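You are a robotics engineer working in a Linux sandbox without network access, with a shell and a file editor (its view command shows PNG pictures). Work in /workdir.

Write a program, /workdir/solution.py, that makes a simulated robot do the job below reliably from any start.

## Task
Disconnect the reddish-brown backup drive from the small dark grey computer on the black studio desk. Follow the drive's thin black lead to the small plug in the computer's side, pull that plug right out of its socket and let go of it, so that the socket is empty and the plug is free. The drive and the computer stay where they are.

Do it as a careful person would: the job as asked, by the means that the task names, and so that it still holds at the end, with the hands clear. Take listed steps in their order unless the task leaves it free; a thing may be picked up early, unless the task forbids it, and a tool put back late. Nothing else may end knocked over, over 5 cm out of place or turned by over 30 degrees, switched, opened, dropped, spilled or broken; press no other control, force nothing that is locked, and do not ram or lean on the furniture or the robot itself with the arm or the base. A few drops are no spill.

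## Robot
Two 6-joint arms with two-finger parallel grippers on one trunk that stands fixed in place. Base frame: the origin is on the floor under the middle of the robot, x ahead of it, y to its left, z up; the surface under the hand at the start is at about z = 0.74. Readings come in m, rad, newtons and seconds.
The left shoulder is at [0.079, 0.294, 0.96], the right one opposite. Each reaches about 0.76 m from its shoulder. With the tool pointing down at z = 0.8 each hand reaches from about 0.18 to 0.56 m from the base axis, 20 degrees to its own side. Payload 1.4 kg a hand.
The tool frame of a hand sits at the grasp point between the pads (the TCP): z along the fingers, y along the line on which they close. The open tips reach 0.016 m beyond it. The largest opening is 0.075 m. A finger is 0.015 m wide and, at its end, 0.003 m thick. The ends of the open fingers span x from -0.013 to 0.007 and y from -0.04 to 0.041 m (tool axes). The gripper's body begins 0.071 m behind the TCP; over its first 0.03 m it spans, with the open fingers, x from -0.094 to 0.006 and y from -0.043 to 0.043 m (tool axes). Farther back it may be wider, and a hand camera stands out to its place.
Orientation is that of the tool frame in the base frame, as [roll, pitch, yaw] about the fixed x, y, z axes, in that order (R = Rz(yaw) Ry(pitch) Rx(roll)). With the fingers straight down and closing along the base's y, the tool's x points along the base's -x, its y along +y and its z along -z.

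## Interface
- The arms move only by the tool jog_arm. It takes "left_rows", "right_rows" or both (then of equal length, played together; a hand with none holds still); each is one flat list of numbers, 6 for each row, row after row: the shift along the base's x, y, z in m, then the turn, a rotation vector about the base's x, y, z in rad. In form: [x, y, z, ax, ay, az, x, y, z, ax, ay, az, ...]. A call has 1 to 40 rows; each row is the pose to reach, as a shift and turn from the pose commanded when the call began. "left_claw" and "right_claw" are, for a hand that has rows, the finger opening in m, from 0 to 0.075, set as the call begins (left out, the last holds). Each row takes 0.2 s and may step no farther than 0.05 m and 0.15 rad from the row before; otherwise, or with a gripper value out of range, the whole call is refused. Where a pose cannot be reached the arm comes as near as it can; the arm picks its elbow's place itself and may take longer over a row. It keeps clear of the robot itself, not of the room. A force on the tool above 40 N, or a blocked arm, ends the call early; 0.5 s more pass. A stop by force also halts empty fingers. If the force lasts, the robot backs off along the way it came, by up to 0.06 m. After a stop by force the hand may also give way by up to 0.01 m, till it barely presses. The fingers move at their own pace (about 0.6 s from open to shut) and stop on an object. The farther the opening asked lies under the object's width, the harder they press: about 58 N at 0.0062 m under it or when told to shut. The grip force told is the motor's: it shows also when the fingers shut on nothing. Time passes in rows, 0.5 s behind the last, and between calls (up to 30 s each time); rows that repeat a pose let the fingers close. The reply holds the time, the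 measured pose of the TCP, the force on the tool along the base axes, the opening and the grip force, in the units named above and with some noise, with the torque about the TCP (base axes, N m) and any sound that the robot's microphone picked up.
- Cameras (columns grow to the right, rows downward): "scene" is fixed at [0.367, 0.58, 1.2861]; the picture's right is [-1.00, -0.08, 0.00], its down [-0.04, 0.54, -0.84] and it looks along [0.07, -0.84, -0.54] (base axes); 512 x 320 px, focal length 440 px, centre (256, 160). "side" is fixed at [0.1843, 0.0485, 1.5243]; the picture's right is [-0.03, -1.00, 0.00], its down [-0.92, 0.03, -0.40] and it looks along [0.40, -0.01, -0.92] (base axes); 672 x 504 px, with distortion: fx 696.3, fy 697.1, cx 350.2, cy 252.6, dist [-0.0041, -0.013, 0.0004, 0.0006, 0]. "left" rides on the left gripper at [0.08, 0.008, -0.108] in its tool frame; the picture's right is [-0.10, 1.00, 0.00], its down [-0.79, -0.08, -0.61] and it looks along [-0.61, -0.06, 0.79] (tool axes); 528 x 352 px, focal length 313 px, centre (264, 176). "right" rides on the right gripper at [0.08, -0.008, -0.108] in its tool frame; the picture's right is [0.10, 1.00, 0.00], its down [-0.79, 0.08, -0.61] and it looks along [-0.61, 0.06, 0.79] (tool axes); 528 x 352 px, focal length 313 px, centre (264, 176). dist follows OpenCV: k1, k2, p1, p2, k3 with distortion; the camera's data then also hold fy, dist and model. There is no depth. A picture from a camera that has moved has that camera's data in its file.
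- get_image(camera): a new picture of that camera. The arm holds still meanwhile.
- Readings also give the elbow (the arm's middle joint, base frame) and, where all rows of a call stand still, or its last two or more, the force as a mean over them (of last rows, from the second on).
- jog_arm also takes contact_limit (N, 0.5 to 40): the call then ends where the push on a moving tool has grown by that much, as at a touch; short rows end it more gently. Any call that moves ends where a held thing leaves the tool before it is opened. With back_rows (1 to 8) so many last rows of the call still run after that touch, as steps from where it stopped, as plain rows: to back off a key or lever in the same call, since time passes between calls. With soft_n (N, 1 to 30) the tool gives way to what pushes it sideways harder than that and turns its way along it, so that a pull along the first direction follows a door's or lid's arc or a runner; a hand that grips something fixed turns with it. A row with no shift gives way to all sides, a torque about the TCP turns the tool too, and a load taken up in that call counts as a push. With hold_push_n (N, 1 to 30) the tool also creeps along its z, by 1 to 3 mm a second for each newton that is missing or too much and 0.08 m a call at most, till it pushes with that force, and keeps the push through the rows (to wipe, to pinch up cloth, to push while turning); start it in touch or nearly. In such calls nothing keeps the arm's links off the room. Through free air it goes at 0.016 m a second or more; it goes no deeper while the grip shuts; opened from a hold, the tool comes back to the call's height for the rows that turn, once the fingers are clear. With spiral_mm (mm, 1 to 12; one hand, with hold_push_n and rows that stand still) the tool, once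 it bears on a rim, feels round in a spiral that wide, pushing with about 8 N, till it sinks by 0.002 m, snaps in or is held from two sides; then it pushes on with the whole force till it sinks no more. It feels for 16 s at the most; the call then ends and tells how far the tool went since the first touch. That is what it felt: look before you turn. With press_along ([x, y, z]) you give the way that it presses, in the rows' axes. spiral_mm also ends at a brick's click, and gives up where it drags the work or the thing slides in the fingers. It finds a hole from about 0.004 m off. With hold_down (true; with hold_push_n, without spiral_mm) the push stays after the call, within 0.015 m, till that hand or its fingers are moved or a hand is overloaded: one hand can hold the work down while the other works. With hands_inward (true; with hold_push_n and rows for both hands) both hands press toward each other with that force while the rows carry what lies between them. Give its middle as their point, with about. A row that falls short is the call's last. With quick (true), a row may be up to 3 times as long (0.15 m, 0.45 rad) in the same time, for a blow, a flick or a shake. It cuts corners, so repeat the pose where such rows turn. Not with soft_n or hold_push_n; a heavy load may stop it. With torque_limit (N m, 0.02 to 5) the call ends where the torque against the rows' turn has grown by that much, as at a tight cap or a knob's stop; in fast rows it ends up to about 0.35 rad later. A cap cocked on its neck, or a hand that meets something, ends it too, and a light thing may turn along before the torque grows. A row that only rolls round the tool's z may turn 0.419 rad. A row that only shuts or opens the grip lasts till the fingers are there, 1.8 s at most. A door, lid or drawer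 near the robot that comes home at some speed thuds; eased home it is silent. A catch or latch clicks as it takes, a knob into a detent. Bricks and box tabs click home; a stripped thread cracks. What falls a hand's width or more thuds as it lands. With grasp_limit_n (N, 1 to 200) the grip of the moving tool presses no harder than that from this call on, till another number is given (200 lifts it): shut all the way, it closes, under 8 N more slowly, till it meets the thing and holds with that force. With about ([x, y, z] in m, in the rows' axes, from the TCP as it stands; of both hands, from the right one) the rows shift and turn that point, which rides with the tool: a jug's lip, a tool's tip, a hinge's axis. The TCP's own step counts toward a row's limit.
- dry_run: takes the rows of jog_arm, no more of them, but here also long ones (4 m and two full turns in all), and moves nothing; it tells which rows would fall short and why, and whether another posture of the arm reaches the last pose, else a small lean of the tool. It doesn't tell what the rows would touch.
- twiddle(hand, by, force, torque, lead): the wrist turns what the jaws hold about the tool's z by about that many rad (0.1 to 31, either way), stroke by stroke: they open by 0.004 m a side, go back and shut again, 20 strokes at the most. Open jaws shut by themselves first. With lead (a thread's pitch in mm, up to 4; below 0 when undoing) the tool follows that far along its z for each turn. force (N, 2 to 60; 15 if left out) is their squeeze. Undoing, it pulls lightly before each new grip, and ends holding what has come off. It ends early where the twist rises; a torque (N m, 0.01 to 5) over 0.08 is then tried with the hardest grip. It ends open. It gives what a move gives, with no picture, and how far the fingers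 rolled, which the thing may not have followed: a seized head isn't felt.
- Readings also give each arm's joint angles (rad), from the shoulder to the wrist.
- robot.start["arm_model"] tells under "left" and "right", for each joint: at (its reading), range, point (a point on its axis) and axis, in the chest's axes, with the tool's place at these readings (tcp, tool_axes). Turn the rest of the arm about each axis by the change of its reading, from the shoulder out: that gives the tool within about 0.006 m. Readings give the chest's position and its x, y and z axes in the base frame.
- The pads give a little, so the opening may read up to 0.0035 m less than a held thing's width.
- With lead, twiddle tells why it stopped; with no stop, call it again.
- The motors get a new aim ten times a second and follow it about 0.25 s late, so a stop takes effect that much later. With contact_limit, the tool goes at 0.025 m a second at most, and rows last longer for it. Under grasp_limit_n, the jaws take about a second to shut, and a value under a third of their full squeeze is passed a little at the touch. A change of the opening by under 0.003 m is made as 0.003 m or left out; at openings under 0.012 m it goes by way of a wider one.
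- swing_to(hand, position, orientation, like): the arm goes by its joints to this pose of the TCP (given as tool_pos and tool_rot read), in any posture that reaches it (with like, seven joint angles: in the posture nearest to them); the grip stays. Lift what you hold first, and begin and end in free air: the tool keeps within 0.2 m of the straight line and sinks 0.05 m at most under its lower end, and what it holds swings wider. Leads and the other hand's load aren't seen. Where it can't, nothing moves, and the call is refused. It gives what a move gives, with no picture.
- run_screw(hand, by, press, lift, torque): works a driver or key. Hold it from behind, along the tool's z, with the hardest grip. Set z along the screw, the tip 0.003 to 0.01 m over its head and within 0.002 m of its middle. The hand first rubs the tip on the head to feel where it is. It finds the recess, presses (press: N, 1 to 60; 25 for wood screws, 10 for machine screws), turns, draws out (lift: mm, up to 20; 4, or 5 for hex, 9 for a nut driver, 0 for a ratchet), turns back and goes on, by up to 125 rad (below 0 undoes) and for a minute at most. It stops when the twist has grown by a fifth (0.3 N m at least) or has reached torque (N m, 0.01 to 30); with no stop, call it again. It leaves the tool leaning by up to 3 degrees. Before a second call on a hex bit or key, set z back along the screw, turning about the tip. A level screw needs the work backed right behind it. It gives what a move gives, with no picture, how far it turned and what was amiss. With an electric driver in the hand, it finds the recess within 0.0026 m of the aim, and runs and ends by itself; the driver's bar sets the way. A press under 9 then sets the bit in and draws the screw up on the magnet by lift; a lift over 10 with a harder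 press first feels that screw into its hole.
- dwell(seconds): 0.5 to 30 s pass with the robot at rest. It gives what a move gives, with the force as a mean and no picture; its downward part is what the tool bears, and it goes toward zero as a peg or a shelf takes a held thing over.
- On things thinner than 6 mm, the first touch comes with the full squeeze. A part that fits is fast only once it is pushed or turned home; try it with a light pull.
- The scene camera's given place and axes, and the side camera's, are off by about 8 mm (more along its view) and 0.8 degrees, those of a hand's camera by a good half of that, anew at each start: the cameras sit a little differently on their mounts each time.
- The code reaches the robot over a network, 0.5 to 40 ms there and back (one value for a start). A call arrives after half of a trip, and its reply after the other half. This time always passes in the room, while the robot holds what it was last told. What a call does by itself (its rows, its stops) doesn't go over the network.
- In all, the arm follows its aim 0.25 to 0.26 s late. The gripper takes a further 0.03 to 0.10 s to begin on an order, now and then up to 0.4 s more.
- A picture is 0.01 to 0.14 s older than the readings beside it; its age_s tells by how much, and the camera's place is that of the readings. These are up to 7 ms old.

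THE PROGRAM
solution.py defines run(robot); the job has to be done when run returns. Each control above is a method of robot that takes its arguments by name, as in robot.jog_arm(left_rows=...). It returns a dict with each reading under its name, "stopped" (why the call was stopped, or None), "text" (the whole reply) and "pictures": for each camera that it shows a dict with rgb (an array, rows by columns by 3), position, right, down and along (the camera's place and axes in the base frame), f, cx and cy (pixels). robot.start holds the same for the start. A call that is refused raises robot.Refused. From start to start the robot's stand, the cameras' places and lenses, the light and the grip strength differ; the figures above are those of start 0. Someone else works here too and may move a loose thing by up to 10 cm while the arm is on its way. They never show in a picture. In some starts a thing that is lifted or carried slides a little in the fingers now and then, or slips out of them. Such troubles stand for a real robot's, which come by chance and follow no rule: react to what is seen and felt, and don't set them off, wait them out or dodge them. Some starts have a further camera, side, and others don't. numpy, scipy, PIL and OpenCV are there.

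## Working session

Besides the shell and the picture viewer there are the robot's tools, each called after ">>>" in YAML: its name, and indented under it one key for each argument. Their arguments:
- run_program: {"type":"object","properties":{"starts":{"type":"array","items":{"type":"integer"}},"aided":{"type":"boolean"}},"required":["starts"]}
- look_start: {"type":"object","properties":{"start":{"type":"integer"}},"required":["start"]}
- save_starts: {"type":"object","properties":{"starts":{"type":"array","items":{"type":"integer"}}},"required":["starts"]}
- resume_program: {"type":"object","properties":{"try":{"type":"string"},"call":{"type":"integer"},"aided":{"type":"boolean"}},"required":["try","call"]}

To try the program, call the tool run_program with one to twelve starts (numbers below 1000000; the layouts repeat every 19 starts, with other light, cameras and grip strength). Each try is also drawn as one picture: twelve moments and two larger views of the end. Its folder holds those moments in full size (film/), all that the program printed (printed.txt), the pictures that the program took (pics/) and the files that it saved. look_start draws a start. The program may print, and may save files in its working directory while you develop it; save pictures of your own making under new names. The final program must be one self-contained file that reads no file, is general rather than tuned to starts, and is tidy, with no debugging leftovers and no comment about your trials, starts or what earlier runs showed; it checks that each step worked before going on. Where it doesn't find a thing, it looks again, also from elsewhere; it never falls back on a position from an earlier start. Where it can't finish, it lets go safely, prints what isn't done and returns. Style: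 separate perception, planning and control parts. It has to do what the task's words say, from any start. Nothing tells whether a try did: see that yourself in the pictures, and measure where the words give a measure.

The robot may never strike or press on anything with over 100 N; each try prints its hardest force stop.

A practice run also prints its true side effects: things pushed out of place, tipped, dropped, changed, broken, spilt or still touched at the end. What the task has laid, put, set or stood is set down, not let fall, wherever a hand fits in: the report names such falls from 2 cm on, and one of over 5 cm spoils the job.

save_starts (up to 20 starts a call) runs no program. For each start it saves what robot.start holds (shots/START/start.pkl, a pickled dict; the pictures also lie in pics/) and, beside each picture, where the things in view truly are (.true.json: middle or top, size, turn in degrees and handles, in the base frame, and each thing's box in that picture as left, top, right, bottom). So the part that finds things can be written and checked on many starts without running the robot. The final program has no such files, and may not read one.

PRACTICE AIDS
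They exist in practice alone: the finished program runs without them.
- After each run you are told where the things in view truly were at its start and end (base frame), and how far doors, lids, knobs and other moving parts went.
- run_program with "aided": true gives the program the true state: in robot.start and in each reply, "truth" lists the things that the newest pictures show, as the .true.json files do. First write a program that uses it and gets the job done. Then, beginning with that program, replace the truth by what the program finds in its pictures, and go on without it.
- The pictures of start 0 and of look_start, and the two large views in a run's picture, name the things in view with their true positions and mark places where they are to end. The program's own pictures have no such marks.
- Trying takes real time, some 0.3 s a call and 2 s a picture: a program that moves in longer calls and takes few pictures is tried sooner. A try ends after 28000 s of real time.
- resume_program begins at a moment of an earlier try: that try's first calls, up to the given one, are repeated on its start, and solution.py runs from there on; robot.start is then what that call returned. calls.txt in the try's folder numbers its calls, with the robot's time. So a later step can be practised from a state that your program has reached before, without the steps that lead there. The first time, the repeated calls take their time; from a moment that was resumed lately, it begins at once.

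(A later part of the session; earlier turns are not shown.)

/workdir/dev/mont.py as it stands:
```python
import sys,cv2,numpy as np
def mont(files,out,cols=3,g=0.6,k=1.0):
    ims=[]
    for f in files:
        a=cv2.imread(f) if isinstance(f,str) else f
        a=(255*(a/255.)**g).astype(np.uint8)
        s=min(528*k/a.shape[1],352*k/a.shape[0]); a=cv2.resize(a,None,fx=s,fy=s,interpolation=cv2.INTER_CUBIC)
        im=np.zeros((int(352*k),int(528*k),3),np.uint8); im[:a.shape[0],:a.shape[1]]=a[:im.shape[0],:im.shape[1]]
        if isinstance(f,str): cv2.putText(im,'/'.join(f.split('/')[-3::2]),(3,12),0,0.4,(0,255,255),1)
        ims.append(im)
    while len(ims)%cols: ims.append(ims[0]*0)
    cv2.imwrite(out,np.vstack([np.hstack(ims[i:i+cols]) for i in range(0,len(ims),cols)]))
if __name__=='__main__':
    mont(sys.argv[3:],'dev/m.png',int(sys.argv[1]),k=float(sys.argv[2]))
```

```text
truly, at the start (base frame, m): backup drive plug middle [0.485, -0.018, 0.79], turned 81.0 degrees; typing key m middle [0.296, 0.128, 0.753], slid to -0.0 (shut 0.0, open 0.002); typing key j middle [0.316, 0.134, 0.753], slid to -0.0 (shut 0.0, open 0.002); typing key n middle [0.296, 0.149, 0.753], slid to -0.0 (shut 0.0, open 0.002); typing key h middle [0.316, 0.155, 0.753], slid to -0.0 (shut 0.0, open 0.002); typing key k middle [0.316, 0.112, 0.753], slid to -0.0 (shut 0.0, open 0.002); typing key comma middle [0.296, 0.106, 0.753], slid to -0.0 (shut 0.0, open 0.002); typing key u middle [0.336, 0.14, 0.753], slid to -0.0 (shut 0.0, open 0.002); typing key b middle [0.296, 0.171, 0.753], slid to -0.0 (shut 0.0, open 0.002); typing key i middle [0.336, 0.118, 0.753], slid to -0.0 (shut 0.0, open 0.002); space bar middle [0.275, 0.16, 0.753], slid to -0.0 (shut 0.0, open 0.003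); typing key y middle [0.336, 0.161, 0.753], slid to -0.0 (shut 0.0, open 0.002); typing key g middle [0.316, 0.177, 0.753], slid to -0.0 (shut 0.0, open 0.002); typing key l middle [0.316, 0.091, 0.753], slid to -0.0 (shut 0.0, open 0.002); typing key o middle [0.336, 0.097, 0.753], slid to -0.0 (shut 0.0, open 0.002); typing key full stop middle [0.296, 0.085, 0.753], slid to -0.0 (shut 0.0, open 0.002)
truly, at the end (base frame, m): backup drive plug middle [0.527, -0.002, 0.747], turned 146.0 degrees; typing key c middle [0.296, 0.214, 0.753], slid to -0.0 (shut 0.0, open 0.002); typing key v middle [0.296, 0.192, 0.753], slid to -0.0 (shut 0.0, open 0.002); typing key x middle [0.296, 0.235, 0.753], slid to -0.0 (shut 0.0, open 0.002); typing key b middle [0.296, 0.171, 0.753], slid to -0.0 (shut 0.0, open 0.002); typing key f middle [0.316, 0.198, 0.753], slid to -0.0 (shut 0.0, open 0.002); space bar middle [0.275, 0.16, 0.753], slid to -0.0 (shut 0.0, open 0.003); typing key d middle [0.316, 0.22, 0.753], slid to -0.0 (shut 0.0, open 0.002); typing key g middle [0.316, 0.177, 0.753], slid to -0.0 (shut 0.0, open 0.002); typing key z middle [0.296, 0.257, 0.753], slid to -0.0 (shut 0.0, open 0.002); typing key s middle [0.316, 0.241, 0.753], slid to -0.0 (shut 0.0, open 0.002); typing key n middle [0.296, 0.149, 0.753], slid to -0.0 (shut 0.0, open 0.002); typing key r middle [0.336, 0.204, 0.753], slid to -0.0 (shut 0.0, open 0.002); typing key h middle [0.316, 0.155, 0.753], slid to -0.0 (shut 0.0, open 0.002); typing key e middle [0.336, 0.226, 0.753], slid to -0.0 (shut 0.0, open 0.002); typing key t middle [0.336, 0.183, 0.753], slid to -0.0 (shut 0.0, open 0.002)
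truly, parts that move: typing key m slides from 0 (shut) to 2 (open) mm: -0 at the start, -0 to -0 on the way, -0 at the end; typing key j slides from 0 (shut) to 2 (open) mm: -0 at the start, -0 to -0 on the way, -0 at the end; typing key n slides from 0 (shut) to 2 (open) mm: -0 at the start, -0 to -0 on the way, -0 at the end; typing key h slides from 0 (shut) to 2 (open) mm: -0 at the start, -0 to -0 on the way, -0 at the end; typing key k slides from 0 (shut) to 2 (open) mm: -0 at the start, -0 to -0 on the way, -0 at the end; typing key comma slides from 0 (shut) to 2 (open) mm: -0 at the start, -0 to -0 on the way, -0 at the end; typing key u slides from 0 (shut) to 2 (open) mm: -0 at the start, -0 to -0 on the way, -0 at the end; typing key b slides from 0 (shut) to 2 (open) mm: -0 at the start, -0 to -0 on the way, -0 at the end
The socket is empty and the plug is free.

start 304: the program ran to its end; ended at 44 s after 28 calls; force stops 0; side effects: none; picture: runs/019_start304/film.png
truly, at the start (base frame, m): backup drive plug middle [0.535, 0.032, 0.79], turned 81.0 degrees; lock key middle [0.4, 0.005, 0.753], slid to -0.0 (shut 0.0, open 0.003); typing key full stop middle [0.346, 0.135, 0.753], slid to -0.0 (shut 0.0, open 0.002); typing key comma middle [0.346, 0.156, 0.753], slid to -0.0 (shut 0.0, open 0.002); typing key solidus middle [0.346, 0.113, 0.753], slid to -0.0 (shut 0.0, open 0.002); typing key m middle [0.346, 0.178, 0.753], slid to -0.0 (shut 0.0, open 0.002); typing key l middle [0.366, 0.141, 0.753], slid to -0.0 (shut 0.0, open 0.002); typing key k middle [0.366, 0.162, 0.753], slid to -0.0 (shut 0.0, open 0.002); typing key semicolon middle [0.366, 0.119, 0.753], slid to -0.0 (shut 0.0, open 0.002); space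 bar middle [0.325, 0.21, 0.753], slid to -0.0 (shut 0.0, open 0.003); enter key middle [0.357, 0.05, 0.753], slid to -0.0 (shut 0.0, open 0.003); typing key n middle [0.346, 0.199, 0.753], slid to -0.0 (shut 0.0, open 0.002); typing key j middle [0.366, 0.184, 0.753], slid to -0.0 (shut 0.0, open 0.002); typing key o middle [0.386, 0.147, 0.753], slid to -0.0 (shut 0.0, open 0.002); typing key p middle [0.386, 0.125, 0.753], slid to -0.0 (shut 0.0, open 0.002); typing key i middle [0.386, 0.168, 0.753], slid to -0.0 (shut 0.0, open 0.002)
truly, at the end (base frame, m): backup drive plug middle [0.575, 0.046, 0.747], turned 151.0 degrees; space bar middle [0.325, 0.21, 0.753], slid to -0.0 (shut 0.0, open 0.003); lock key middle [0.4, 0.005, 0.753], slid to -0.0 (shut 0.0, open 0.003); typing key b middle [0.346, 0.221, 0.753], slid to -0.0 (shut 0.0, open 0.002); typing key n middle [0.346, 0.199, 0.753], slid to -0.0 (shut 0.0, open 0.002); typing key v middle [0.346, 0.242, 0.753], slid to -0.0 (shut 0.0, open 0.002); typing key m middle [0.346, 0.178, 0.753], slid to -0.0 (shut 0.0, open 0.002); typing key c middle [0.346, 0.264, 0.753], slid to -0.0 (shut 0.0, open 0.002); enter key middle [0.357, 0.05, 0.753], slid to -0.0 (shut 0.0, open 0.003); typing key comma middle [0.346, 0.156, 0.753], slid to -0.0 (shut 0.0, open 0.002); typing key h middle [0.366, 0.205, 0.753], slid to -0.0 (shut 0.0, open 0.002); typing key g middle [0.366, 0.227, 0.753], slid to -0.0 (shut 0.0, open 0.002); typing key j middle [0.366, 0.184, 0.753], slid to -0.0 (shut 0.0, open 0.002); typing key f middle [0.366, 0.248, 0.753], slid to -0.0 (shut 0.0, open 0.002); typing key x middle [0.346, 0.285, 0.753], slid to -0.0 (shut 0.0, open 0.002); typing key k middle [0.366, 0.162, 0.753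], slid to -0.0 (shut 0.0, open 0.002)
truly, parts that move: lock key slides from 0 (shut) to 3 (open) mm: -0 at the start, -0 to -0 on the way, -0 at the end; typing key full stop slides from 0 (shut) to 2 (open) mm: -0 at the start, -0 to -0 on the way, -0 at the end; typing key comma slides from 0 (shut) to 2 (open) mm: -0 at the start, -0 to -0 on the way, -0 at the end; typing key solidus slides from 0 (shut) to 2 (open) mm: -0 at the start, -0 to -0 on the way, -0 at the end; typing key m slides from 0 (shut) to 2 (open) mm: -0 at the start, -0 to -0 on the way, -0 at the end; typing key l slides from 0 (shut) to 2 (open) mm: -0 at the start, -0 to -0 on the way, -0 at the end; typing key k slides from 0 (shut) to 2 (open) mm: -0 at the start, -0 to -0 on the way, -0 at the end; typing key semicolon slides from 0 (shut) to 2 (open) mm: -0 at the start, -0 to -0 on the way, -0 at the end
The socket is empty and the plug is free.

start 305: the program ran to its end; ended at 46 s after 30 calls; force stops 0; side effects: none; picture: runs/019_start305/film.png
truly, at the start (base frame, m): backup drive plug middle [0.535, -0.018, 0.79], turned 81.0 degrees; typing key i middle [0.386, 0.118, 0.753], slid to -0.0 (shut 0.0, open 0.002); typing key k middle [0.366, 0.112, 0.753], slid to -0.0 (shut 0.0, open 0.002); typing key j middle [0.366, 0.134, 0.753], slid to -0.0 (shut 0.0, open 0.002); typing key u middle [0.386, 0.14, 0.753], slid to -0.0 (shut 0.0, open 0.002); typing key o middle [0.386, 0.097, 0.753], slid to -0.0 (shut 0.0, open 0.002); typing key l middle [0.366, 0.091, 0.753], slid to -0.0 (shut 0.0, open 0.002); typing key m middle [0.346, 0.128, 0.753], slid to -0.0 (shut 0.0, open 0.002); typing key eight middle [0.406, 0.124, 0.753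], slid to -0.0 (shut 0.0, open 0.002); typing key comma middle [0.346, 0.106, 0.753], slid to -0.0 (shut 0.0, open 0.002); typing key nine middle [0.406, 0.103, 0.753], slid to -0.0 (shut 0.0, open 0.002); typing key h middle [0.366, 0.155, 0.753], slid to -0.0 (shut 0.0, open 0.002); typing key seven middle [0.406, 0.146, 0.753], slid to -0.0 (shut 0.0, open 0.002); typing key n middle [0.346, 0.149, 0.753], slid to -0.0 (shut 0.0, open 0.002); typing key y middle [0.386, 0.161, 0.753], slid to -0.0 (shut 0.0, open 0.002); typing key full stop middle [0.346, 0.085, 0.753], slid to -0.0 (shut 0.0, open 0.002)
truly, at the end (base frame, m): backup drive plug middle [0.58, -0.012, 0.748], turned 165.0 degrees; lock key middle [0.4, -0.045, 0.753], slid to -0.0 (shut 0.0, open 0.003); enter key middle [0.357, 0.0, 0.753], slid to -0.0 (shut 0.0, open 0.003); space bar middle [0.325, 0.16, 0.753], slid to -0.0 (shut 0.0, open 0.003); typing key c middle [0.346, 0.214, 0.753], slid to -0.0 (shut 0.0, open 0.002); typing key v middle [0.346, 0.192, 0.753], slid to -0.0 (shut 0.0, open 0.002); typing key x middle [0.346, 0.235, 0.753], slid to -0.0 (shut 0.0, open 0.002); typing key b middle [0.346, 0.171, 0.753], slid to -0.0 (shut 0.0, open 0.002); typing key z middle [0.346, 0.257, 0.753], slid to -0.0 (shut 0.0, open 0.002); typing key d middle [0.366, 0.22, 0.753], slid to -0.0 (shut 0.0, open 0.002); typing key f middle [0.366, 0.198, 0.753], slid to -0.0 (shut 0.0, open 0.002); typing key n middle [0.346, 0.149, 0.753], slid to -0.0 (shut 0.0, open 0.002); typing key s middle [0.366, 0.241, 0.753], slid to -0.0 (shut 0.0, open 0.002); typing key g middle [0.366, 0.177, 0.753], slid to -0.0 (shut 0.0, open 0.002); typing key a middle [0.366, 0.263, 0.753], slid to -0.0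 (shut 0.0, open 0.002); typing key h middle [0.366, 0.155, 0.753], slid to -0.0 (shut 0.0, open 0.002)
truly, parts that move: typing key i slides from 0 (shut) to 2 (open) mm: -0 at the start, -0 to -0 on the way, -0 at the end; typing key k slides from 0 (shut) to 2 (open) mm: -0 at the start, -0 to -0 on the way, -0 at the end; typing key j slides from 0 (shut) to 2 (open) mm: -0 at the start, -0 to -0 on the way, -0 at the end; typing key u slides from 0 (shut) to 2 (open) mm: -0 at the start, -0 to -0 on the way, -0 at the end; typing key o slides from 0 (shut) to 2 (open) mm: -0 at the start, -0 to -0 on the way, -0 at the end; typing key l slides from 0 (shut) to 2 (open) mm: -0 at the start, -0 to -0 on the way, -0 at the end; typing key m slides from 0 (shut) to 2 (open) mm: -0 at the start, -0 to -0 on the way, -0 at the end; typing key eight slides from 0 (shut) to 2 (open) mm: -0 at the start, -0 to -0 on the way, -0 at the end
The socket is empty and the plug is free.

start 306: the program ran to its end; ended at 43 s after 28 calls; force stops 0; side effects: none; picture: runs/019_start306/film.png
truly, at the start (base frame, m): backup drive plug middle [0.485, -0.018, 0.79], turned 81.0 degrees; backup start button middle [0.526, -0.22, 0.889], slid to -0.0 (shut 0.0, open 0.003); typing key six middle [0.356, 0.167, 0.753], slid to -0.0 (shut 0.0, open 0.002); typing key seven middle [0.356, 0.146, 0.753], slid to -0.0 (shut 0.0, open 0.002); typing key y middle [0.336, 0.161, 0.753], slid to -0.0 (shut 0.0, open 0.002); typing key five middle [0.356, 0.189, 0.753], slid to -0.0 (shut 0.0, open 0.002); typing key eight middle [0.356, 0.124, 0.753], slid to -0.0 (shut 0.0, open 0.002); typing key u middle [0.336, 0.14, 0.753], slid to -0.0 (shut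 0.0, open 0.002); typing key t middle [0.336, 0.183, 0.753], slid to -0.0 (shut 0.0, open 0.002); typing key i middle [0.336, 0.118, 0.753], slid to -0.0 (shut 0.0, open 0.002); typing key h middle [0.316, 0.155, 0.753], slid to -0.0 (shut 0.0, open 0.002); typing key four middle [0.356, 0.21, 0.753], slid to -0.0 (shut 0.0, open 0.002); typing key nine middle [0.356, 0.103, 0.753], slid to -0.0 (shut 0.0, open 0.002); typing key g middle [0.316, 0.177, 0.753], slid to -0.0 (shut 0.0, open 0.002); typing key j middle [0.316, 0.134, 0.753], slid to -0.0 (shut 0.0, open 0.002); typing key r middle [0.336, 0.204, 0.753], slid to -0.0 (shut 0.0, open 0.002)
truly, at the end (base frame, m): backup drive plug middle [0.522, -0.004, 0.748], turned 153.0 degrees; backup start button middle [0.526, -0.22, 0.889], slid to -0.0 (shut 0.0, open 0.003); trackpad middle [0.318, -0.275, 0.744], turned -93.0 degrees; backup drive middle [0.56, -0.17, 0.912], turned -90.0 degrees; computer middle [0.52, -0.15, 0.797], turned -90.0 degrees; lock key middle [0.35, -0.045, 0.753], slid to -0.0 (shut 0.0, open 0.003); typing key c middle [0.296, 0.214, 0.753], slid to -0.0 (shut 0.0, open 0.002); typing key x middle [0.296, 0.235, 0.753], slid to -0.0 (shut 0.0, open 0.002); typing key v middle [0.296, 0.192, 0.753], slid to -0.0 (shut 0.0, open 0.002); typing key d middle [0.316, 0.22, 0.753], slid to -0.0 (shut 0.0, open 0.002); typing key f middle [0.316, 0.198, 0.753], slid to -0.0 (shut 0.0, open 0.002); typing key z middle [0.296, 0.257, 0.753], slid to -0.0 (shut 0.0, open 0.002); typing key b middle [0.296, 0.171, 0.753], slid to -0.0 (shut 0.0, open 0.002); typing key s middle [0.316, 0.241, 0.753], slid to -0.0 (shut 0.0, open 0.002); space bar middle [0.275, 0.16, 0.753], slid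 to -0.0 (shut 0.0, open 0.003); typing key g middle [0.316, 0.177, 0.753], slid to -0.0 (shut 0.0, open 0.002)
truly, parts that move: backup start button slides from 0 (shut) to 3 (open) mm: -0 at the start, -0 to -0 on the way, -0 at the end; typing key six slides from 0 (shut) to 2 (open) mm: -0 at the start, -0 to -0 on the way, -0 at the end; typing key seven slides from 0 (shut) to 2 (open) mm: -0 at the start, -0 to -0 on the way, -0 at the end; typing key y slides from 0 (shut) to 2 (open) mm: -0 at the start, -0 to -0 on the way, -0 at the end; typing key five slides from 0 (shut) to 2 (open) mm: -0 at the start, -0 to -0 on the way, -0 at the end; typing key eight slides from 0 (shut) to 2 (open) mm: -0 at the start, -0 to -0 on the way, -0 at the end; typing key u slides from 0 (shut) to 2 (open) mm: -0 at the start, -0 to -0 on the way, -0 at the end; typing key t slides from 0 (shut) to 2 (open) mm: -0 at the start, -0 to -0 on the way, -0 at the end
The socket is empty and the plug is free.

start 307: the program ran to its end; ended at 45 s after 30 calls; force stops 0; side effects: none; picture: runs/019_start307/film.png
truly, at the start (base frame, m): backup drive plug middle [0.535, 0.032, 0.79], turned 81.0 degrees; typing key y middle [0.386, 0.211, 0.753], slid to -0.0 (shut 0.0, open 0.002); typing key g middle [0.366, 0.227, 0.753], slid to -0.0 (shut 0.0, open 0.002); typing key t middle [0.386, 0.233, 0.753], slid to -0.0 (shut 0.0, open 0.002); typing key h middle [0.366, 0.205, 0.753], slid to -0.0 (shut 0.0, open 0.002); typing key six middle [0.406, 0.217, 0.753], slid to -0.0 (shut 0.0, open 0.002); typing key u middle [0.386, 0.19, 0.753], slid to -0.0 (shut 0.0, open 0.002); typing key b middle [0.346, 0.221, 0.753], slid to -0.0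 (shut 0.0, open 0.002); typing key f middle [0.366, 0.248, 0.753], slid to -0.0 (shut 0.0, open 0.002); typing key five middle [0.406, 0.239, 0.753], slid to -0.0 (shut 0.0, open 0.002); typing key j middle [0.366, 0.184, 0.753], slid to -0.0 (shut 0.0, open 0.002); typing key n middle [0.346, 0.199, 0.753], slid to -0.0 (shut 0.0, open 0.002); typing key seven middle [0.406, 0.196, 0.753], slid to -0.0 (shut 0.0, open 0.002); typing key r middle [0.386, 0.254, 0.753], slid to -0.0 (shut 0.0, open 0.002); typing key v middle [0.346, 0.242, 0.753], slid to -0.0 (shut 0.0, open 0.002); typing key four middle [0.406, 0.26, 0.753], slid to -0.0 (shut 0.0, open 0.002)
truly, at the end (base frame, m): backup drive plug middle [0.575, 0.048, 0.748], turned 149.0 degrees; space bar middle [0.325, 0.21, 0.753], slid to -0.0 (shut 0.0, open 0.003); typing key n middle [0.346, 0.199, 0.753], slid to -0.0 (shut 0.0, open 0.002); typing key b middle [0.346, 0.221, 0.753], slid to -0.0 (shut 0.0, open 0.002); typing key m middle [0.346, 0.178, 0.753], slid to -0.0 (shut 0.0, open 0.002); typing key v middle [0.346, 0.242, 0.753], slid to -0.0 (shut 0.0, open 0.002); typing key comma middle [0.346, 0.156, 0.753], slid to -0.0 (shut 0.0, open 0.002); typing key c middle [0.346, 0.264, 0.753], slid to -0.0 (shut 0.0, open 0.002); typing key h middle [0.366, 0.205, 0.753], slid to -0.0 (shut 0.0, open 0.002); typing key g middle [0.366, 0.227, 0.753], slid to -0.0 (shut 0.0, open 0.002); typing key j middle [0.366, 0.184, 0.753], slid to -0.0 (shut 0.0, open 0.002); typing key f middle [0.366, 0.248, 0.753], slid to -0.0 (shut 0.0, open 0.002); typing key full stop middle [0.346, 0.135, 0.753], slid to -0.0 (shut 0.0, open 0.002); typing key k middle [0.366, 0.162, 0.753], slid to -0.0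 (shut 0.0, open 0.002); typing key x middle [0.346, 0.285, 0.753], slid to -0.0 (shut 0.0, open 0.002); typing key d middle [0.366, 0.27, 0.753], slid to -0.0 (shut 0.0, open 0.002)
truly, parts that move: typing key y slides from 0 (shut) to 2 (open) mm: -0 at the start, -0 to -0 on the way, -0 at the end; typing key g slides from 0 (shut) to 2 (open) mm: -0 at the start, -0 to -0 on the way, -0 at the end; typing key t slides from 0 (shut) to 2 (open) mm: -0 at the start, -0 to -0 on the way, -0 at the end; typing key h slides from 0 (shut) to 2 (open) mm: -0 at the start, -0 to -0 on the way, -0 at the end; typing key six slides from 0 (shut) to 2 (open) mm: -0 at the start, -0 to -0 on the way, -0 at the end; typing key u slides from 0 (shut) to 2 (open) mm: -0 at the start, -0 to -0 on the way, -0 at the end; typing key b slides from 0 (shut) to 2 (open) mm: -0 at the start, -0 to -0 on the way, -0 at the end; typing key f slides from 0 (shut) to 2 (open) mm: -0 at the start, -0 to -0 on the way, -0 at the end
The socket is empty and the plug is free.

start 308: the program ran to its end; ended at 111 s after 82 calls; force stops 0; side effects: pc was pushed out of place; picture: runs/019_start308/film.png
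truly, at the start (base frame, m): backup drive plug middle [0.535, -0.018, 0.79], turned 81.0 degrees; trackpad middle [0.368, -0.275, 0.744], turned -93.0 degrees; lock key middle [0.4, -0.045, 0.753], slid to -0.0 (shut 0.0, open 0.003); backup start button middle [0.576, -0.22, 0.889], slid to -0.0 (shut 0.0, open 0.003); typing key comma middle [0.346, 0.106, 0.753], slid to -0.0 (shut 0.0, open 0.002); typing key m middle [0.346, 0.128, 0.753], slid to -0.0 (shut 0.0, open 0.002); space bar middle [0.325, 0.16, 0.753], slid to -0.0 (shut 0.0, open 0.003); typing key full stop middle [0.346, 0.085, 0.753], slid to -0.0 (shut 0.0, open 0.002); typing key n middle [0.346, 0.149, 0.753], slid to -0.0 (shut 0.0, open 0.002); typing key k middle [0.366, 0.112, 0.753], slid to -0.0 (shut 0.0, open 0.002); typing key j middle [0.366, 0.134, 0.753], slid to -0.0 (shut 0.0, open 0.002); typing key l middle [0.366, 0.091, 0.753], slid to -0.0 (shut 0.0, open 0.002); typing key solidus middle [0.346, 0.063, 0.753], slid to -0.0 (shut 0.0, open 0.002); typing key b middle [0.346, 0.171, 0.753], slid to -0.0 (shut 0.0, open 0.002); typing key h middle [0.366, 0.155, 0.753], slid to -0.0 (shut 0.0, open 0.002); typing key semicolon middle [0.366, 0.069, 0.753], slid to -0.0 (shut 0.0, open 0.002)
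truly, at the end (base frame, m): backup drive plug middle [0.59, 0.033, 0.748], turned -179.0 degrees; trackpad middle [0.368, -0.275, 0.744], turned -93.0 degrees; backup start button middle [0.566, -0.168, 0.889], slid to -0.0 (shut 0.0, open 0.003); lock key middle [0.4, -0.045, 0.753], slid to -0.0 (shut 0.0, open 0.003); space bar middle [0.325, 0.16, 0.753], slid to -0.0 (shut 0.0, open 0.003); typing key c middle [0.346, 0.214, 0.753], slid to -0.0 (shut 0.0, open 0.002); typing key v middle [0.346, 0.192, 0.753], slid to -0.0 (shut 0.0, open 0.002); typing key x middle [0.346, 0.235, 0.753], slid to -0.0 (shut 0.0, open 0.002); typing key b middle [0.346, 0.171, 0.753], slid to -0.0 (shut 0.0, open 0.002); typing key d middle [0.366, 0.22, 0.753], slid to -0.0 (shut 0.0, open 0.002); typing key f middle [0.366, 0.198, 0.753], slid to -0.0 (shut 0.0, open 0.002); typing key n middle [0.346, 0.149, 0.753], slid to -0.0 (shut 0.0, open 0.002); typing key s middle [0.366, 0.241, 0.753], slid to -0.0 (shut 0.0, open 0.002); typing key g middle [0.366, 0.177, 0.753], slid to -0.0 (shut 0.0, open 0.002); typing key h middle [0.366, 0.155, 0.753], slid to -0.0 (shut 0.0, open 0.002); typing key m middle [0.346, 0.128, 0.753], slid to -0.0 (shut 0.0, open 0.002)
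truly, parts that move: lock key slides from 0 (shut) to 3 (open) mm: -0 at the start, -0 to -0 on the way, -0 at the end; backup start button slides from 0 (shut) to 3 (open) mm: -0 at the start, -0 to -0 on the way, -0 at the end; typing key comma slides from 0 (shut) to 2 (open) mm: -0 at the start, -0 to -0 on the way, -0 at the end; typing key m slides from 0 (shut) to 2 (open) mm: -0 at the start, -0 to -0 on the way, -0 at the end; space bar slides from 0 (shut) to 3 (open) mm: -0 at the start, -0 to -0 on the way, -0 at the end; typing key full stop slides from 0 (shut) to 2 (open) mm: -0 at the start, -0 to -0 on the way, -0 at the end; typing key n slides from 0 (shut) to 2 (open) mm: -0 at the start, -0 to -0 on the way, -0 at the end; typing key k slides from 0 (shut) to 2 (open) mm: -0 at the start, -0 to -0 on the way, -0 at the end
Trouble: the plug could not be lowered.
The socket is empty and the plug is free.

start 309: the program ran to its end; ended at 41 s after 26 calls; force stops 0; side effects: none; picture: runs/019_start309/film.png
truly, at the start (base frame, m): backup drive plug middle [0.485, -0.018, 0.79], turned 81.0 degrees; typing key full stop middle [0.296, 0.085, 0.753], slid to -0.0 (shut 0.0, open 0.002); typing key comma middle [0.296, 0.106, 0.753], slid to -0.0 (shut 0.0, open 0.002); typing key solidus middle [0.296, 0.063, 0.753], slid to -0.0 (shut 0.0, open 0.002); backup start button middle [0.526, -0.22, 0.889], slid to -0.0 (shut 0.0, open 0.003); typing key m middle [0.296, 0.128, 0.753], slid to -0.0 (shut 0.0, open 0.002); typing key l middle [0.316, 0.091, 0.753], slid to -0.0 (shut 0.0, open 0.002); typing key semicolon middle [0.316, 0.069, 0.753], slid to -0.0 (shut 0.0, open 0.002); typing key k middle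 [0.316, 0.112, 0.753], slid to -0.0 (shut 0.0, open 0.002); typing key j middle [0.316, 0.134, 0.753], slid to -0.0 (shut 0.0, open 0.002); typing key n middle [0.296, 0.149, 0.753], slid to -0.0 (shut 0.0, open 0.002); typing key o middle [0.336, 0.097, 0.753], slid to -0.0 (shut 0.0, open 0.002); typing key p middle [0.336, 0.075, 0.753], slid to -0.0 (shut 0.0, open 0.002); space bar middle [0.275, 0.16, 0.753], slid to -0.0 (shut 0.0, open 0.003); typing key i middle [0.336, 0.118, 0.753], slid to -0.0 (shut 0.0, open 0.002); typing key left square bracket middle [0.336, 0.054, 0.753], slid to -0.0 (shut 0.0, open 0.002)
truly, at the end (base frame, m): backup drive plug middle [0.523, -0.002, 0.747], turned 146.0 degrees; space bar middle [0.275, 0.16, 0.753], slid to -0.0 (shut 0.0, open 0.003); typing key n middle [0.296, 0.149, 0.753], slid to -0.0 (shut 0.0, open 0.002); typing key y middle [0.336, 0.161, 0.753], slid to -0.0 (shut 0.0, open 0.002); typing key m middle [0.296, 0.128, 0.753], slid to -0.0 (shut 0.0, open 0.002); typing key j middle [0.316, 0.134, 0.753], slid to -0.0 (shut 0.0, open 0.002); typing key six middle [0.356, 0.167, 0.753], slid to -0.0 (shut 0.0, open 0.002); typing key u middle [0.336, 0.14, 0.753], slid to -0.0 (shut 0.0, open 0.002); backup start button middle [0.526, -0.22, 0.889], slid to -0.0 (shut 0.0, open 0.003); typing key seven middle [0.356, 0.146, 0.753], slid to -0.0 (shut 0.0, open 0.002); typing key k middle [0.316, 0.112, 0.753], slid to -0.0 (shut 0.0, open 0.002); typing key comma middle [0.296, 0.106, 0.753], slid to -0.0 (shut 0.0, open 0.002); typing key i middle [0.336, 0.118, 0.753], slid to -0.0 (shut 0.0, open 0.002); typing key eight middle [0.356, 0.124, 0.753], slid to -0.0 (shut 0.0, open 0.002); computer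 keyboard middle [0.315, 0.11, 0.745], turned -90.0 degrees; typing key l middle [0.316, 0.091, 0.753], slid to -0.0 (shut 0.0, open 0.002)
truly, parts that move: typing key full stop slides from 0 (shut) to 2 (open) mm: -0 at the start, -0 to -0 on the way, -0 at the end; typing key comma slides from 0 (shut) to 2 (open) mm: -0 at the start, -0 to -0 on the way, -0 at the end; typing key solidus slides from 0 (shut) to 2 (open) mm: -0 at the start, -0 to -0 on the way, -0 at the end; backup start button slides from 0 (shut) to 3 (open) mm: -0 at the start, -0 to -0 on the way, -0 at the end; typing key m slides from 0 (shut) to 2 (open) mm: -0 at the start, -0 to -0 on the way, -0 at the end; typing key l slides from 0 (shut) to 2 (open) mm: -0 at the start, -0 to -0 on the way, -0 at the end; typing key semicolon slides from 0 (shut) to 2 (open) mm: -0 at the start, -0 to -0 on the way, -0 at the end; typing key k slides from 0 (shut) to 2 (open) mm: -0 at the start, -0 to -0 on the way, -0 at the end
The socket is empty and the plug is free.

start 310: the program ran to its end; ended at 46 s after 31 calls; force stops 0; side effects: none; picture: runs/019_start310/film.png
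truly, at the start (base frame, m): backup drive plug middle [0.535, 0.032, 0.79], turned 81.0 degrees; lock key middle [0.4, 0.005, 0.753], slid to -0.0 (shut 0.0, open 0.003); typing key n middle [0.346, 0.199, 0.753], slid to -0.0 (shut 0.0, open 0.002); space bar middle [0.325, 0.21, 0.753], slid to -0.0 (shut 0.0, open 0.003); typing key m middle [0.346, 0.178, 0.753], slid to -0.0 (shut 0.0, open 0.002); typing key b middle [0.346, 0.221, 0.753], slid to -0.0 (shut 0.0, open 0.002); typing key h middle [0.366, 0.205, 0.753], slid to -0.0 (shut 0.0, open 0.002); typing key j middle [0.366, 0.184, 0.753], slid to -0.0 (shut 0.0, open 0.002); typing key g middle [0.366, 0.227, 0.753], slid to -0.0 (shut 0.0, open 0.002); typing key comma middle [0.346, 0.156, 0.753], slid to -0.0 (shut 0.0, open 0.002); typing key k middle [0.366, 0.162, 0.753], slid to -0.0 (shut 0.0, open 0.002); typing key v middle [0.346, 0.242, 0.753], slid to -0.0 (shut 0.0, open 0.002); typing key u middle [0.386, 0.19, 0.753], slid to -0.0 (shut 0.0, open 0.002); typing key y middle [0.386, 0.211, 0.753], slid to -0.0 (shut 0.0, open 0.002); typing key i middle [0.386, 0.168, 0.753], slid to -0.0 (shut 0.0, open 0.002); typing key f middle [0.366, 0.248, 0.753], slid to -0.0 (shut 0.0, open 0.002)
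truly, at the end (base frame, m): backup drive plug middle [0.577, 0.049, 0.748], turned 147.0 degrees; lock key middle [0.4, 0.005, 0.753], slid to -0.0 (shut 0.0, open 0.003); enter key middle [0.357, 0.05, 0.753], slid to -0.0 (shut 0.0, open 0.003); trackpad middle [0.368, -0.225, 0.744], turned -93.0 degrees; space bar middle [0.325, 0.21, 0.753], slid to -0.0 (shut 0.0, open 0.003); typing key n middle [0.346, 0.199, 0.753], slid to -0.0 (shut 0.0, open 0.002); typing key b middle [0.346, 0.221, 0.753], slid to -0.0 (shut 0.0, open 0.002); typing key m middle [0.346, 0.178, 0.753], slid to -0.0 (shut 0.0, open 0.002); typing key v middle [0.346, 0.242, 0.753], slid to -0.0 (shut 0.0, open 0.002); typing key comma middle [0.346, 0.156, 0.753], slid to -0.0 (shut 0.0, open 0.002); typing key c middle [0.346, 0.264, 0.753], slid to -0.0 (shut 0.0, open 0.002); typing key h middle [0.366, 0.205, 0.753], slid to -0.0 (shut 0.0, open 0.002); typing key right square bracket middle [0.386, 0.082, 0.753], slid to -0.0 (shut 0.0, open 0.002); typing key j middle [0.366, 0.184, 0.753], slid to -0.0 (shut 0.0, open 0.002); typing key f middle [0.366, 0.248, 0.753], slid to -0.0 (shut 0.0, open 0.002); typing key full stop middle [0.346, 0.135, 0.753], slid to -0.0 (shut 0.0, open 0.002)
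truly, parts that move: lock key slides from 0 (shut) to 3 (open) mm: -0 at the start, -0 to -0 on the way, -0 at the end; typing key n slides from 0 (shut) to 2 (open) mm: -0 at the start, -0 to -0 on the way, -0 at the end; space bar slides from 0 (shut) to 3 (open) mm: -0 at the start, -0 to -0 on the way, -0 at the end; typing key m slides from 0 (shut) to 2 (open) mm: -0 at the start, -0 to -0 on the way, -0 at the end; typing key b slides from 0 (shut) to 2 (open) mm: -0 at the start, -0 to -0 on the way, -0 at the end; typing key h slides from 0 (shut) to 2 (open) mm: -0 at the start, -0 to -0 on the way, -0 at the end; typing key j slides from 0 (shut) to 2 (open) mm: -0 at the start, -0 to -0 on the way, -0 at the end; typing key g slides from 0 (shut) to 2 (open) mm: -0 at the start, -0 to -0 on the way, -0 at the end
The socket is empty and the plug is free.

start 311: the program ran to its end; ended at 50 s after 36 calls; force stops 0; side effects: none; picture: runs/019_start311/film.png
truly, at the start (base frame, m): backup drive plug middle [0.535, -0.018, 0.79], turned 81.0 degrees; typing key i middle [0.386, 0.118, 0.753], slid to -0.0 (shut 0.0, open 0.002); typing key k middle [0.366, 0.112, 0.753], slid to -0.0 (shut 0.0, open 0.002); typing key o middle [0.386, 0.097, 0.753], slid to -0.0 (shut 0.0, open 0.002); typing key l middle [0.366, 0.091, 0.753], slid to -0.0 (shut 0.0, open 0.002); typing key j middle [0.366, 0.134, 0.753], slid to -0.0 (shut 0.0, open 0.002); typing key nine middle [0.406, 0.103, 0.753], slid to -0.0 (shut 0.0, open 0.002); typing key eight middle [0.406, 0.124, 0.753], slid to -0.0 (shut 0.0, open 0.002); typing key u middle [0.386, 0.14, 0.753], slid to -0.0 (shut 0.0, open 0.002); typing key comma middle [0.346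, 0.106, 0.753], slid to -0.0 (shut 0.0, open 0.002); typing key p middle [0.386, 0.075, 0.753], slid to -0.0 (shut 0.0, open 0.002); typing key m middle [0.346, 0.128, 0.753], slid to -0.0 (shut 0.0, open 0.002); typing key zero middle [0.406, 0.081, 0.753], slid to -0.0 (shut 0.0, open 0.002); typing key full stop middle [0.346, 0.085, 0.753], slid to -0.0 (shut 0.0, open 0.002); typing key semicolon middle [0.366, 0.069, 0.753], slid to -0.0 (shut 0.0, open 0.002); typing key seven middle [0.406, 0.146, 0.753], slid to -0.0 (shut 0.0, open 0.002)
truly, at the end (base frame, m): backup drive plug middle [0.577, -0.012, 0.748], turned 167.0 degrees; trackpad middle [0.368, -0.275, 0.744], turned -93.0 degrees; backup start button middle [0.576, -0.22, 0.889], slid to -0.0 (shut 0.0, open 0.003); typing key c middle [0.346, 0.214, 0.753], slid to -0.0 (shut 0.0, open 0.002); space bar middle [0.325, 0.16, 0.753], slid to -0.0 (shut 0.0, open 0.003); typing key v middle [0.346, 0.192, 0.753], slid to -0.0 (shut 0.0, open 0.002); lock key middle [0.4, -0.045, 0.753], slid to -0.0 (shut 0.0, open 0.003); typing key x middle [0.346, 0.235, 0.753], slid to -0.0 (shut 0.0, open 0.002); typing key b middle [0.346, 0.171, 0.753], slid to -0.0 (shut 0.0, open 0.002); typing key z middle [0.346, 0.257, 0.753], slid to -0.0 (shut 0.0, open 0.002); typing key d middle [0.366, 0.22, 0.753], slid to -0.0 (shut 0.0, open 0.002); typing key f middle [0.366, 0.198, 0.753], slid to -0.0 (shut 0.0, open 0.002); typing key n middle [0.346, 0.149, 0.753], slid to -0.0 (shut 0.0, open 0.002); typing key s middle [0.366, 0.241, 0.753], slid to -0.0 (shut 0.0, open 0.002); typing key g middle [0.366, 0.177, 0.753], slid to -0.0 (shut 0.0, open 0.002); typing key h middle [0.366, 0.155, 0.753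], slid to -0.0 (shut 0.0, open 0.002)
truly, parts that move: typing key i slides from 0 (shut) to 2 (open) mm: -0 at the start, -0 to -0 on the way, -0 at the end; typing key k slides from 0 (shut) to 2 (open) mm: -0 at the start, -0 to -0 on the way, -0 at the end; typing key o slides from 0 (shut) to 2 (open) mm: -0 at the start, -0 to -0 on the way, -0 at the end; typing key l slides from 0 (shut) to 2 (open) mm: -0 at the start, -0 to -0 on the way, -0 at the end; typing key j slides from 0 (shut) to 2 (open) mm: -0 at the start, -0 to -0 on the way, -0 at the end; typing key nine slides from 0 (shut) to 2 (open) mm: -0 at the start, -0 to -0 on the way, -0 at the end; typing key eight slides from 0 (shut) to 2 (open) mm: -0 at the start, -0 to -0 on the way, -0 at the end; typing key u slides from 0 (shut) to 2 (open) mm: -0 at the start, -0 to -0 on the way, -0 at the end
The socket is empty and the plug is free.
```

View /workdir/runs/019_start308/film.png

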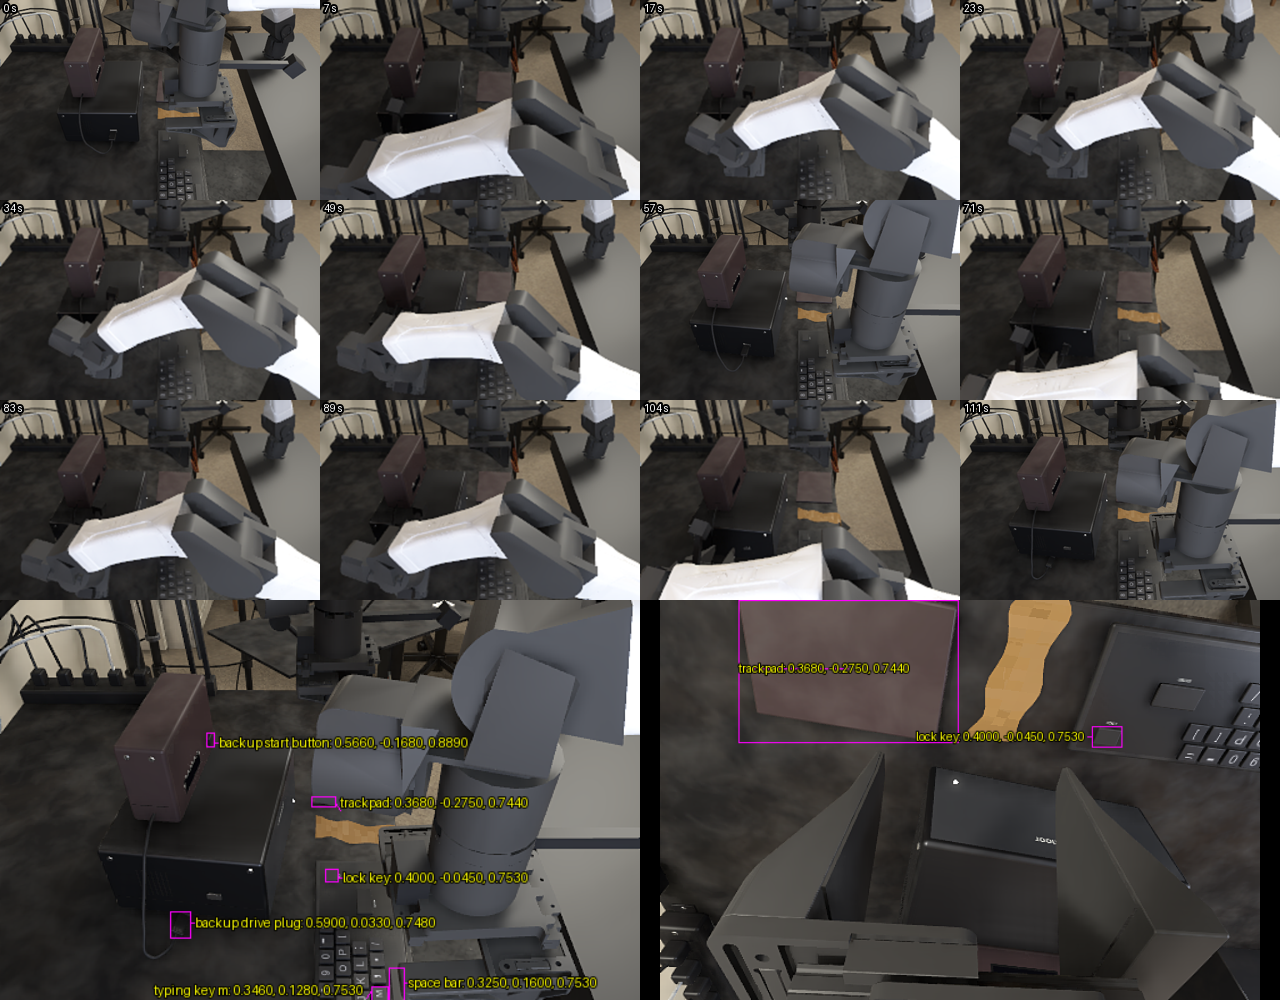

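```bash
cd /workdir && ls runs/019_start308 runs/019_start308/pics | head -120; cut -c1-220 runs/019_start308/calls.txt; sed -n 330,415p solution.py
```

```text
runs/019_start308:
calls.txt
film
film.png
pics
printed.txt
solution.py

runs/019_start308/pics:
000_left.json
000_left.png
000_right.json
000_right.png
000_scene.json
000_scene.png
000_side.json
000_side.png
001_scene.json
001_scene.png
002_side.json
002_side.png
005_left.json
005_left.png
010_left.json
010_left.png
013_left.json
013_left.png
018_left.json
018_left.png
026_left.json
026_left.png
038_left.json
038_left.png
040_left.json
040_left.png
043_left.json
043_left.png
045_left.json
045_left.png
047_left.json
047_left.png
055_scene.json
055_scene.png
056_side.json
056_side.png
060_left.json
060_left.png
062_left.json
062_left.png
067_left.json
067_left.png
072_left.json
072_left.png
075_left.json
075_left.png
088_left.json
088_left.png
097_left.json
097_left.png
1 0.1 s get_image
2 0.1 s get_image
3 6.7 s jog_arm
4 6.7 s get_image
5 9.3 s jog_arm
6 11.3 s jog_arm
7 12.2 s jog_arm
8 12.3 s get_image
9 14.3 s jog_arm
10 15.2 s jog_arm
11 15.3 s get_image
12 17.3 s jog_arm
13 18.2 s jog_arm
14 19.1 s jog_arm
15 19.2 s get_image
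16 20.7 s jog_arm
17 21.6 s jog_arm
18 22.6 s jog_arm
19 23.5 s jog_arm
20 24.5 s jog_arm
21 25.5 s jog_arm
22 25.5 s get_image
23 28.3 s jog_arm
24 29.4 s jog_arm
25 30.6 s jog_arm
26 31.7 s jog_arm
27 32.8 s jog_arm
28 34.0 s jog_arm
29 35.1 s jog_arm
30 36.2 s jog_arm
31 37.4 s jog_arm
32 37.4 s get_image
33 38.9 s jog_arm
34 38.9 s get_image
35 40.5 s jog_arm
36 40.5 s get_image
37 42.0 s jog_arm
38 42.0 s get_image
39 43.5 s jog_arm
40 43.6 s get_image
41 48.5 s jog_arm
42 50.0 s jog_arm
43 51.8 s jog_arm
44 53.7 s jog_arm
45 57.3 s jog_arm
46 57.3 s get_image
47 57.4 s get_image
48 64.6 s jog_arm
49 66.4 s jog_arm
50 66.4 s get_image
51 68.1 s jog_arm
52 68.1 s get_image
53 70.6 s jog_arm
54 72.7 s jog_arm
55 73.7 s jog_arm
56 73.7 s get_image
57 75.8 s jog_arm
58 76.8 s jog_arm
59 77.8 s jog_arm
60 77.8 s get_image
61 79.8 s jog_arm
62 80.8 s jog_arm
63 80.8 s get_image
64 83.2 s jog_arm
65 84.3 s jog_arm
66 85.4 s jog_arm
67 86.5 s jog_arm
68 87.7 s jog_arm
69 88.8 s jog_arm
70 90.0 s jog_arm
71 91.1 s jog_arm
72 92.2 s jog_arm
73 93.4 s jog_arm
74 93.4 s get_image
75 98.0 s jog_arm
76 99.7 s jog_arm
77 101.6 s jog_arm
78 103.6 s jog_arm
79 104.5 s jog_arm
80 106.5 s jog_arm
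81 106.5 s get_image
82 111.2 s jog_arm
def find_socket(views):
    """The place on the computer that has a plug in it by all these views, and its score."""
    places = grid(np.arange(-0.085, 0.085, 0.001), [0.0], np.arange(0.012, 0.100, 0.001))
    scores = np.mean([view.scores(seated_plug_shape(), places) for view in views], axis=0)
    return places[scores.argmax()], float(scores.max())


def plug_in_socket(view, socket):
    """The score of a plug that is wholly or partly in the socket."""
    play = np.arange(-0.002, 0.0021, 0.001)
    places = socket + grid(play, np.arange(0.0, TONGUE_LENGTH + 0.001, 0.001), play)
    return float(view.scores(Shape(body_edges()), places).max())


class HandCamera:
    """The left hand's camera. Every picture of the fingers refines where the tool sits in it."""
    MOUNT_SPREAD = np.repeat([0.004, 0.012], 3)
    FINGERS_SEEN = 0.4

    def __init__(self, start):
        self.tool = self.stated = Picture(start["pictures"]["left"]).camera.inverse() @ tool_pose(start)
        self.corrections = []

    def take_in(self, data, opening):
        """The picture with the fingers left out."""
        picture = Picture(data)
        tool, score = fit(picture, finger_shape(opening), self.stated, np.zeros(3), self.MOUNT_SPREAD)
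        if score > self.FINGERS_SEEN:
            self.corrections.append(self.stated.step_to(tool))
            self.tool = self.stated.stepped(np.median(self.corrections, axis=0))
        for corners in finger_corners(opening):
            picture.hide(self.tool.apply(corners))
        return picture


@dataclass
class Bearing:
    """Ties the arm's readings, which are some millimetres and degrees off, to the computer."""
    computer: Pose
    tool_error: Pose
    LARGEST_TOOL_ERROR = 0.2

    @classmethod
    def from_close_by(cls, computer_axes, reading, hand):
        """From the true tool pose in the computer's frame and the reading that goes with it.

        The computer's axes are kept unless they disagree by more than the readings can be off.
        """
        seen_axes = reading.rot @ hand.rot.T
        if Rotation.from_matrix(seen_axes @ computer_axes.T).magnitude() > cls.LARGEST_TOOL_ERROR:
            computer_axes = seen_axes
        return cls(Pose(computer_axes, reading.pos - computer_axes @ hand.pos),
                   Pose(reading.rot.T @ computer_axes @ hand.rot, np.zeros(3)))

    def hand(self, reading):
        """The true tool pose in the computer's frame."""
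        return self.computer.inverse() @ reading @ self.tool_error

    def reading(self, hand):
        return self.computer @ hand @ self.tool_error.inverse()


# ======================================================================================
# Planning
#
# Hand poses are given in the computer's frame. The fingers close along its socket side
# and lean towards it, which keeps the hand camera above the plug and clear of the drive.
# ======================================================================================

WIDE_OPENING = 0.075
NARROW_OPENING = 0.036
FINGER_DROP = 0.017
DESK_CLEARANCE = 0.005


def rest_poses():
    """Fingers down, near the robot (base frame). Each leaves the fixed cameras another view of the desk."""
    places = np.array([(0.27, 0.21, 0.98), (0.25, 0.11, 1.00), (0.38, 0.22, 0.93)])
    return [Pose(turn((0, np.pi, 0)), place) for place in places]


def hand_pose(position, lean_degrees, yaw_degrees=0.0):
    fingers_down = np.array([[0.0, -1, 0], [-1, 0, 0], [0, 0, -1]])
    lean, yaw = np.radians([lean_degrees, yaw_degrees])
    return Pose(turn((0, 0, yaw)) @ turn((-lean, 0, 0)) @ fingers_down, np.asarray(position, float))
```

```bash
cd /workdir && P=runs/019_start308/pics; python3 dev/mont.py 3 0.8 $P/018_left.png $P/026_left.png $P/038_left.png $P/043_left.png $P/047_left.png $P/060_left.png; cat dev/build.sh; ls dev; cat dev/sum.py; sed -n 1,80p dev/debug*.py
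```

```text
#!/bin/bash
cd /workdir; cat src/[0-9]_*.py $( for a in "$@"; do echo dev/$a.py; done ) > solution.py; python3 -m py_compile solution.py && rm -rf __pycache__; wc -l solution.py
build.sh
calib.py
calibf.py
coarse2.pkl
coarse3_1.pkl
coarse3_2.pkl
col.py
ctl.py
data.py
debug.py
exp1.py
exp2.py
exp3.py
exp4.py
faults.py
kin.py
lib.py
m.png
mont.py
ov.py
ov_left0.png
ov_left1.png
ov_right0.png
ov_right1.png
ov_scene0.png
ov_scene1.png
ov_side0.png
ov_side1.png
src_before_pool
sum.py
t_coarse.py
t_coarse2.py
t_coarse3.py
t_dip.py
t_ik.py
t_ik2.py
t_near.py
t_route.py
t_sock.py
t_survey.py
t_wrong.py
tri.py
z.png
zoomf.py
import sys,re
for d in sys.argv[1:]:
    t=open(d+'/out.txt').read(); sc={}
    for k,v in re.findall(r'SCORE (\w+) ([\d.]+)',t): sc.setdefault(k,[]).append(float(v))
    hand=lambda sec:re.search(r'hand (\[.*?\])',t[t.index(sec):]).group(1) if sec in t else None
    print(d[5:],' '.join(f'{k[:4]}:{min(v)}' for k,v in sc.items()),re.findall(r'find_socket \(array\((\[.*?\])',t)[-1].replace(' ',''),re.findall(r'plug_in_socket (\S+)',t),'grip',hand('== grip'),'down',hand('== set_down'),'j5max',max(float(v) for v in re.findall(r'j5,7 (\S+)',t)))


# ---- dev only ----
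import pickle as _pk
np.set_printoptions(suppress=True, precision=1, linewidth=220)
_out=open('out.txt','w'); _J=[]
def _p(*a): print(*a,file=_out,flush=True)
def _wrap(cls,name,post=None,pre=False):
    f=getattr(cls,name)
    def g(self,*a,**k):
        if pre: _p('==',name)
        r=f(self,*a,**k)
        if post: post(self,r,*a,**k)
        return r
    setattr(cls,name,g)
def _st(arm,tag):
    r=arm.readings; j=_J[0]
    h=j.hand if j.bearing else arm.pose
    _p('  ',tag,r['time_s'],'hand',h.pos*1000,'lean %.0f'%np.degrees(np.arctan2(-h.rot[1,2],-h.rot[2,2])),'close',np.degrees(h.rot[1:,1]),'strain',arm.strain[:3]*1000,'F',r['left_wrist_force'],'op',r['left_opening'],'j5,7',r['left_joint angles'][4],r['left_joint angles'][6])
_wrap(Arm,'follow',lambda s,r,route,pace:_st(s,'jog %s'%(route[-1][:3]*1000)))
_wrap(Arm,'set_fingers',lambda s,r,o:_st(s,'fingers'))
_wrap(Unplugging,'__init__',lambda s,r,rb:_J.append(s))
for _n in 'locate find_plug socket_is_empty approach straddle grip pull set_down let_go withdraw'.split(): _wrap(Unplugging,_n,pre=True)
_wrap(Unplugging,'take_bearing',lambda s,r,*a:_st(s.arm,'SIGHT axes %s toolerr %.1f'%(np.degrees(Rotation.from_matrix(s.bearing.computer.rot).as_rotvec()),np.degrees(Rotation.from_matrix(s.bearing.tool_error.rot).magnitude()))))
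_wrap(Unplugging,'seen',lambda s,r,t,sc:_p('   SCORE',t,round(sc,2)))
_wrap(Unplugging,'tongue_is_clear',lambda s,r,*a:_p('   tongue',r))
def _wf(name,fmt):
    f=globals()[name]
    def g(*a,**k):
        r=f(*a,**k); _p('    ',name,fmt(r)); return r
    globals()[name]=g
_wf('fit',lambda r:'%.2f'%r[1]); _wf('find_socket',lambda r:(r[0]*1000,round(r[1],2))); _wf('plug_in_socket',lambda r:round(r,2))
_wf('find_computer',lambda r:(r.computer.pos*1000,r.drive*1000,round(r.score,2)))
_sf=Arm.set_fingers
def _sf2(self,o):
    if o>0.02 and self.opening<0.02: self.robot.get_image(camera='left'); _sf(self,o); self.robot.get_image(camera='left')
    else: _sf(self,o)
Arm.set_fingers=_sf2
```

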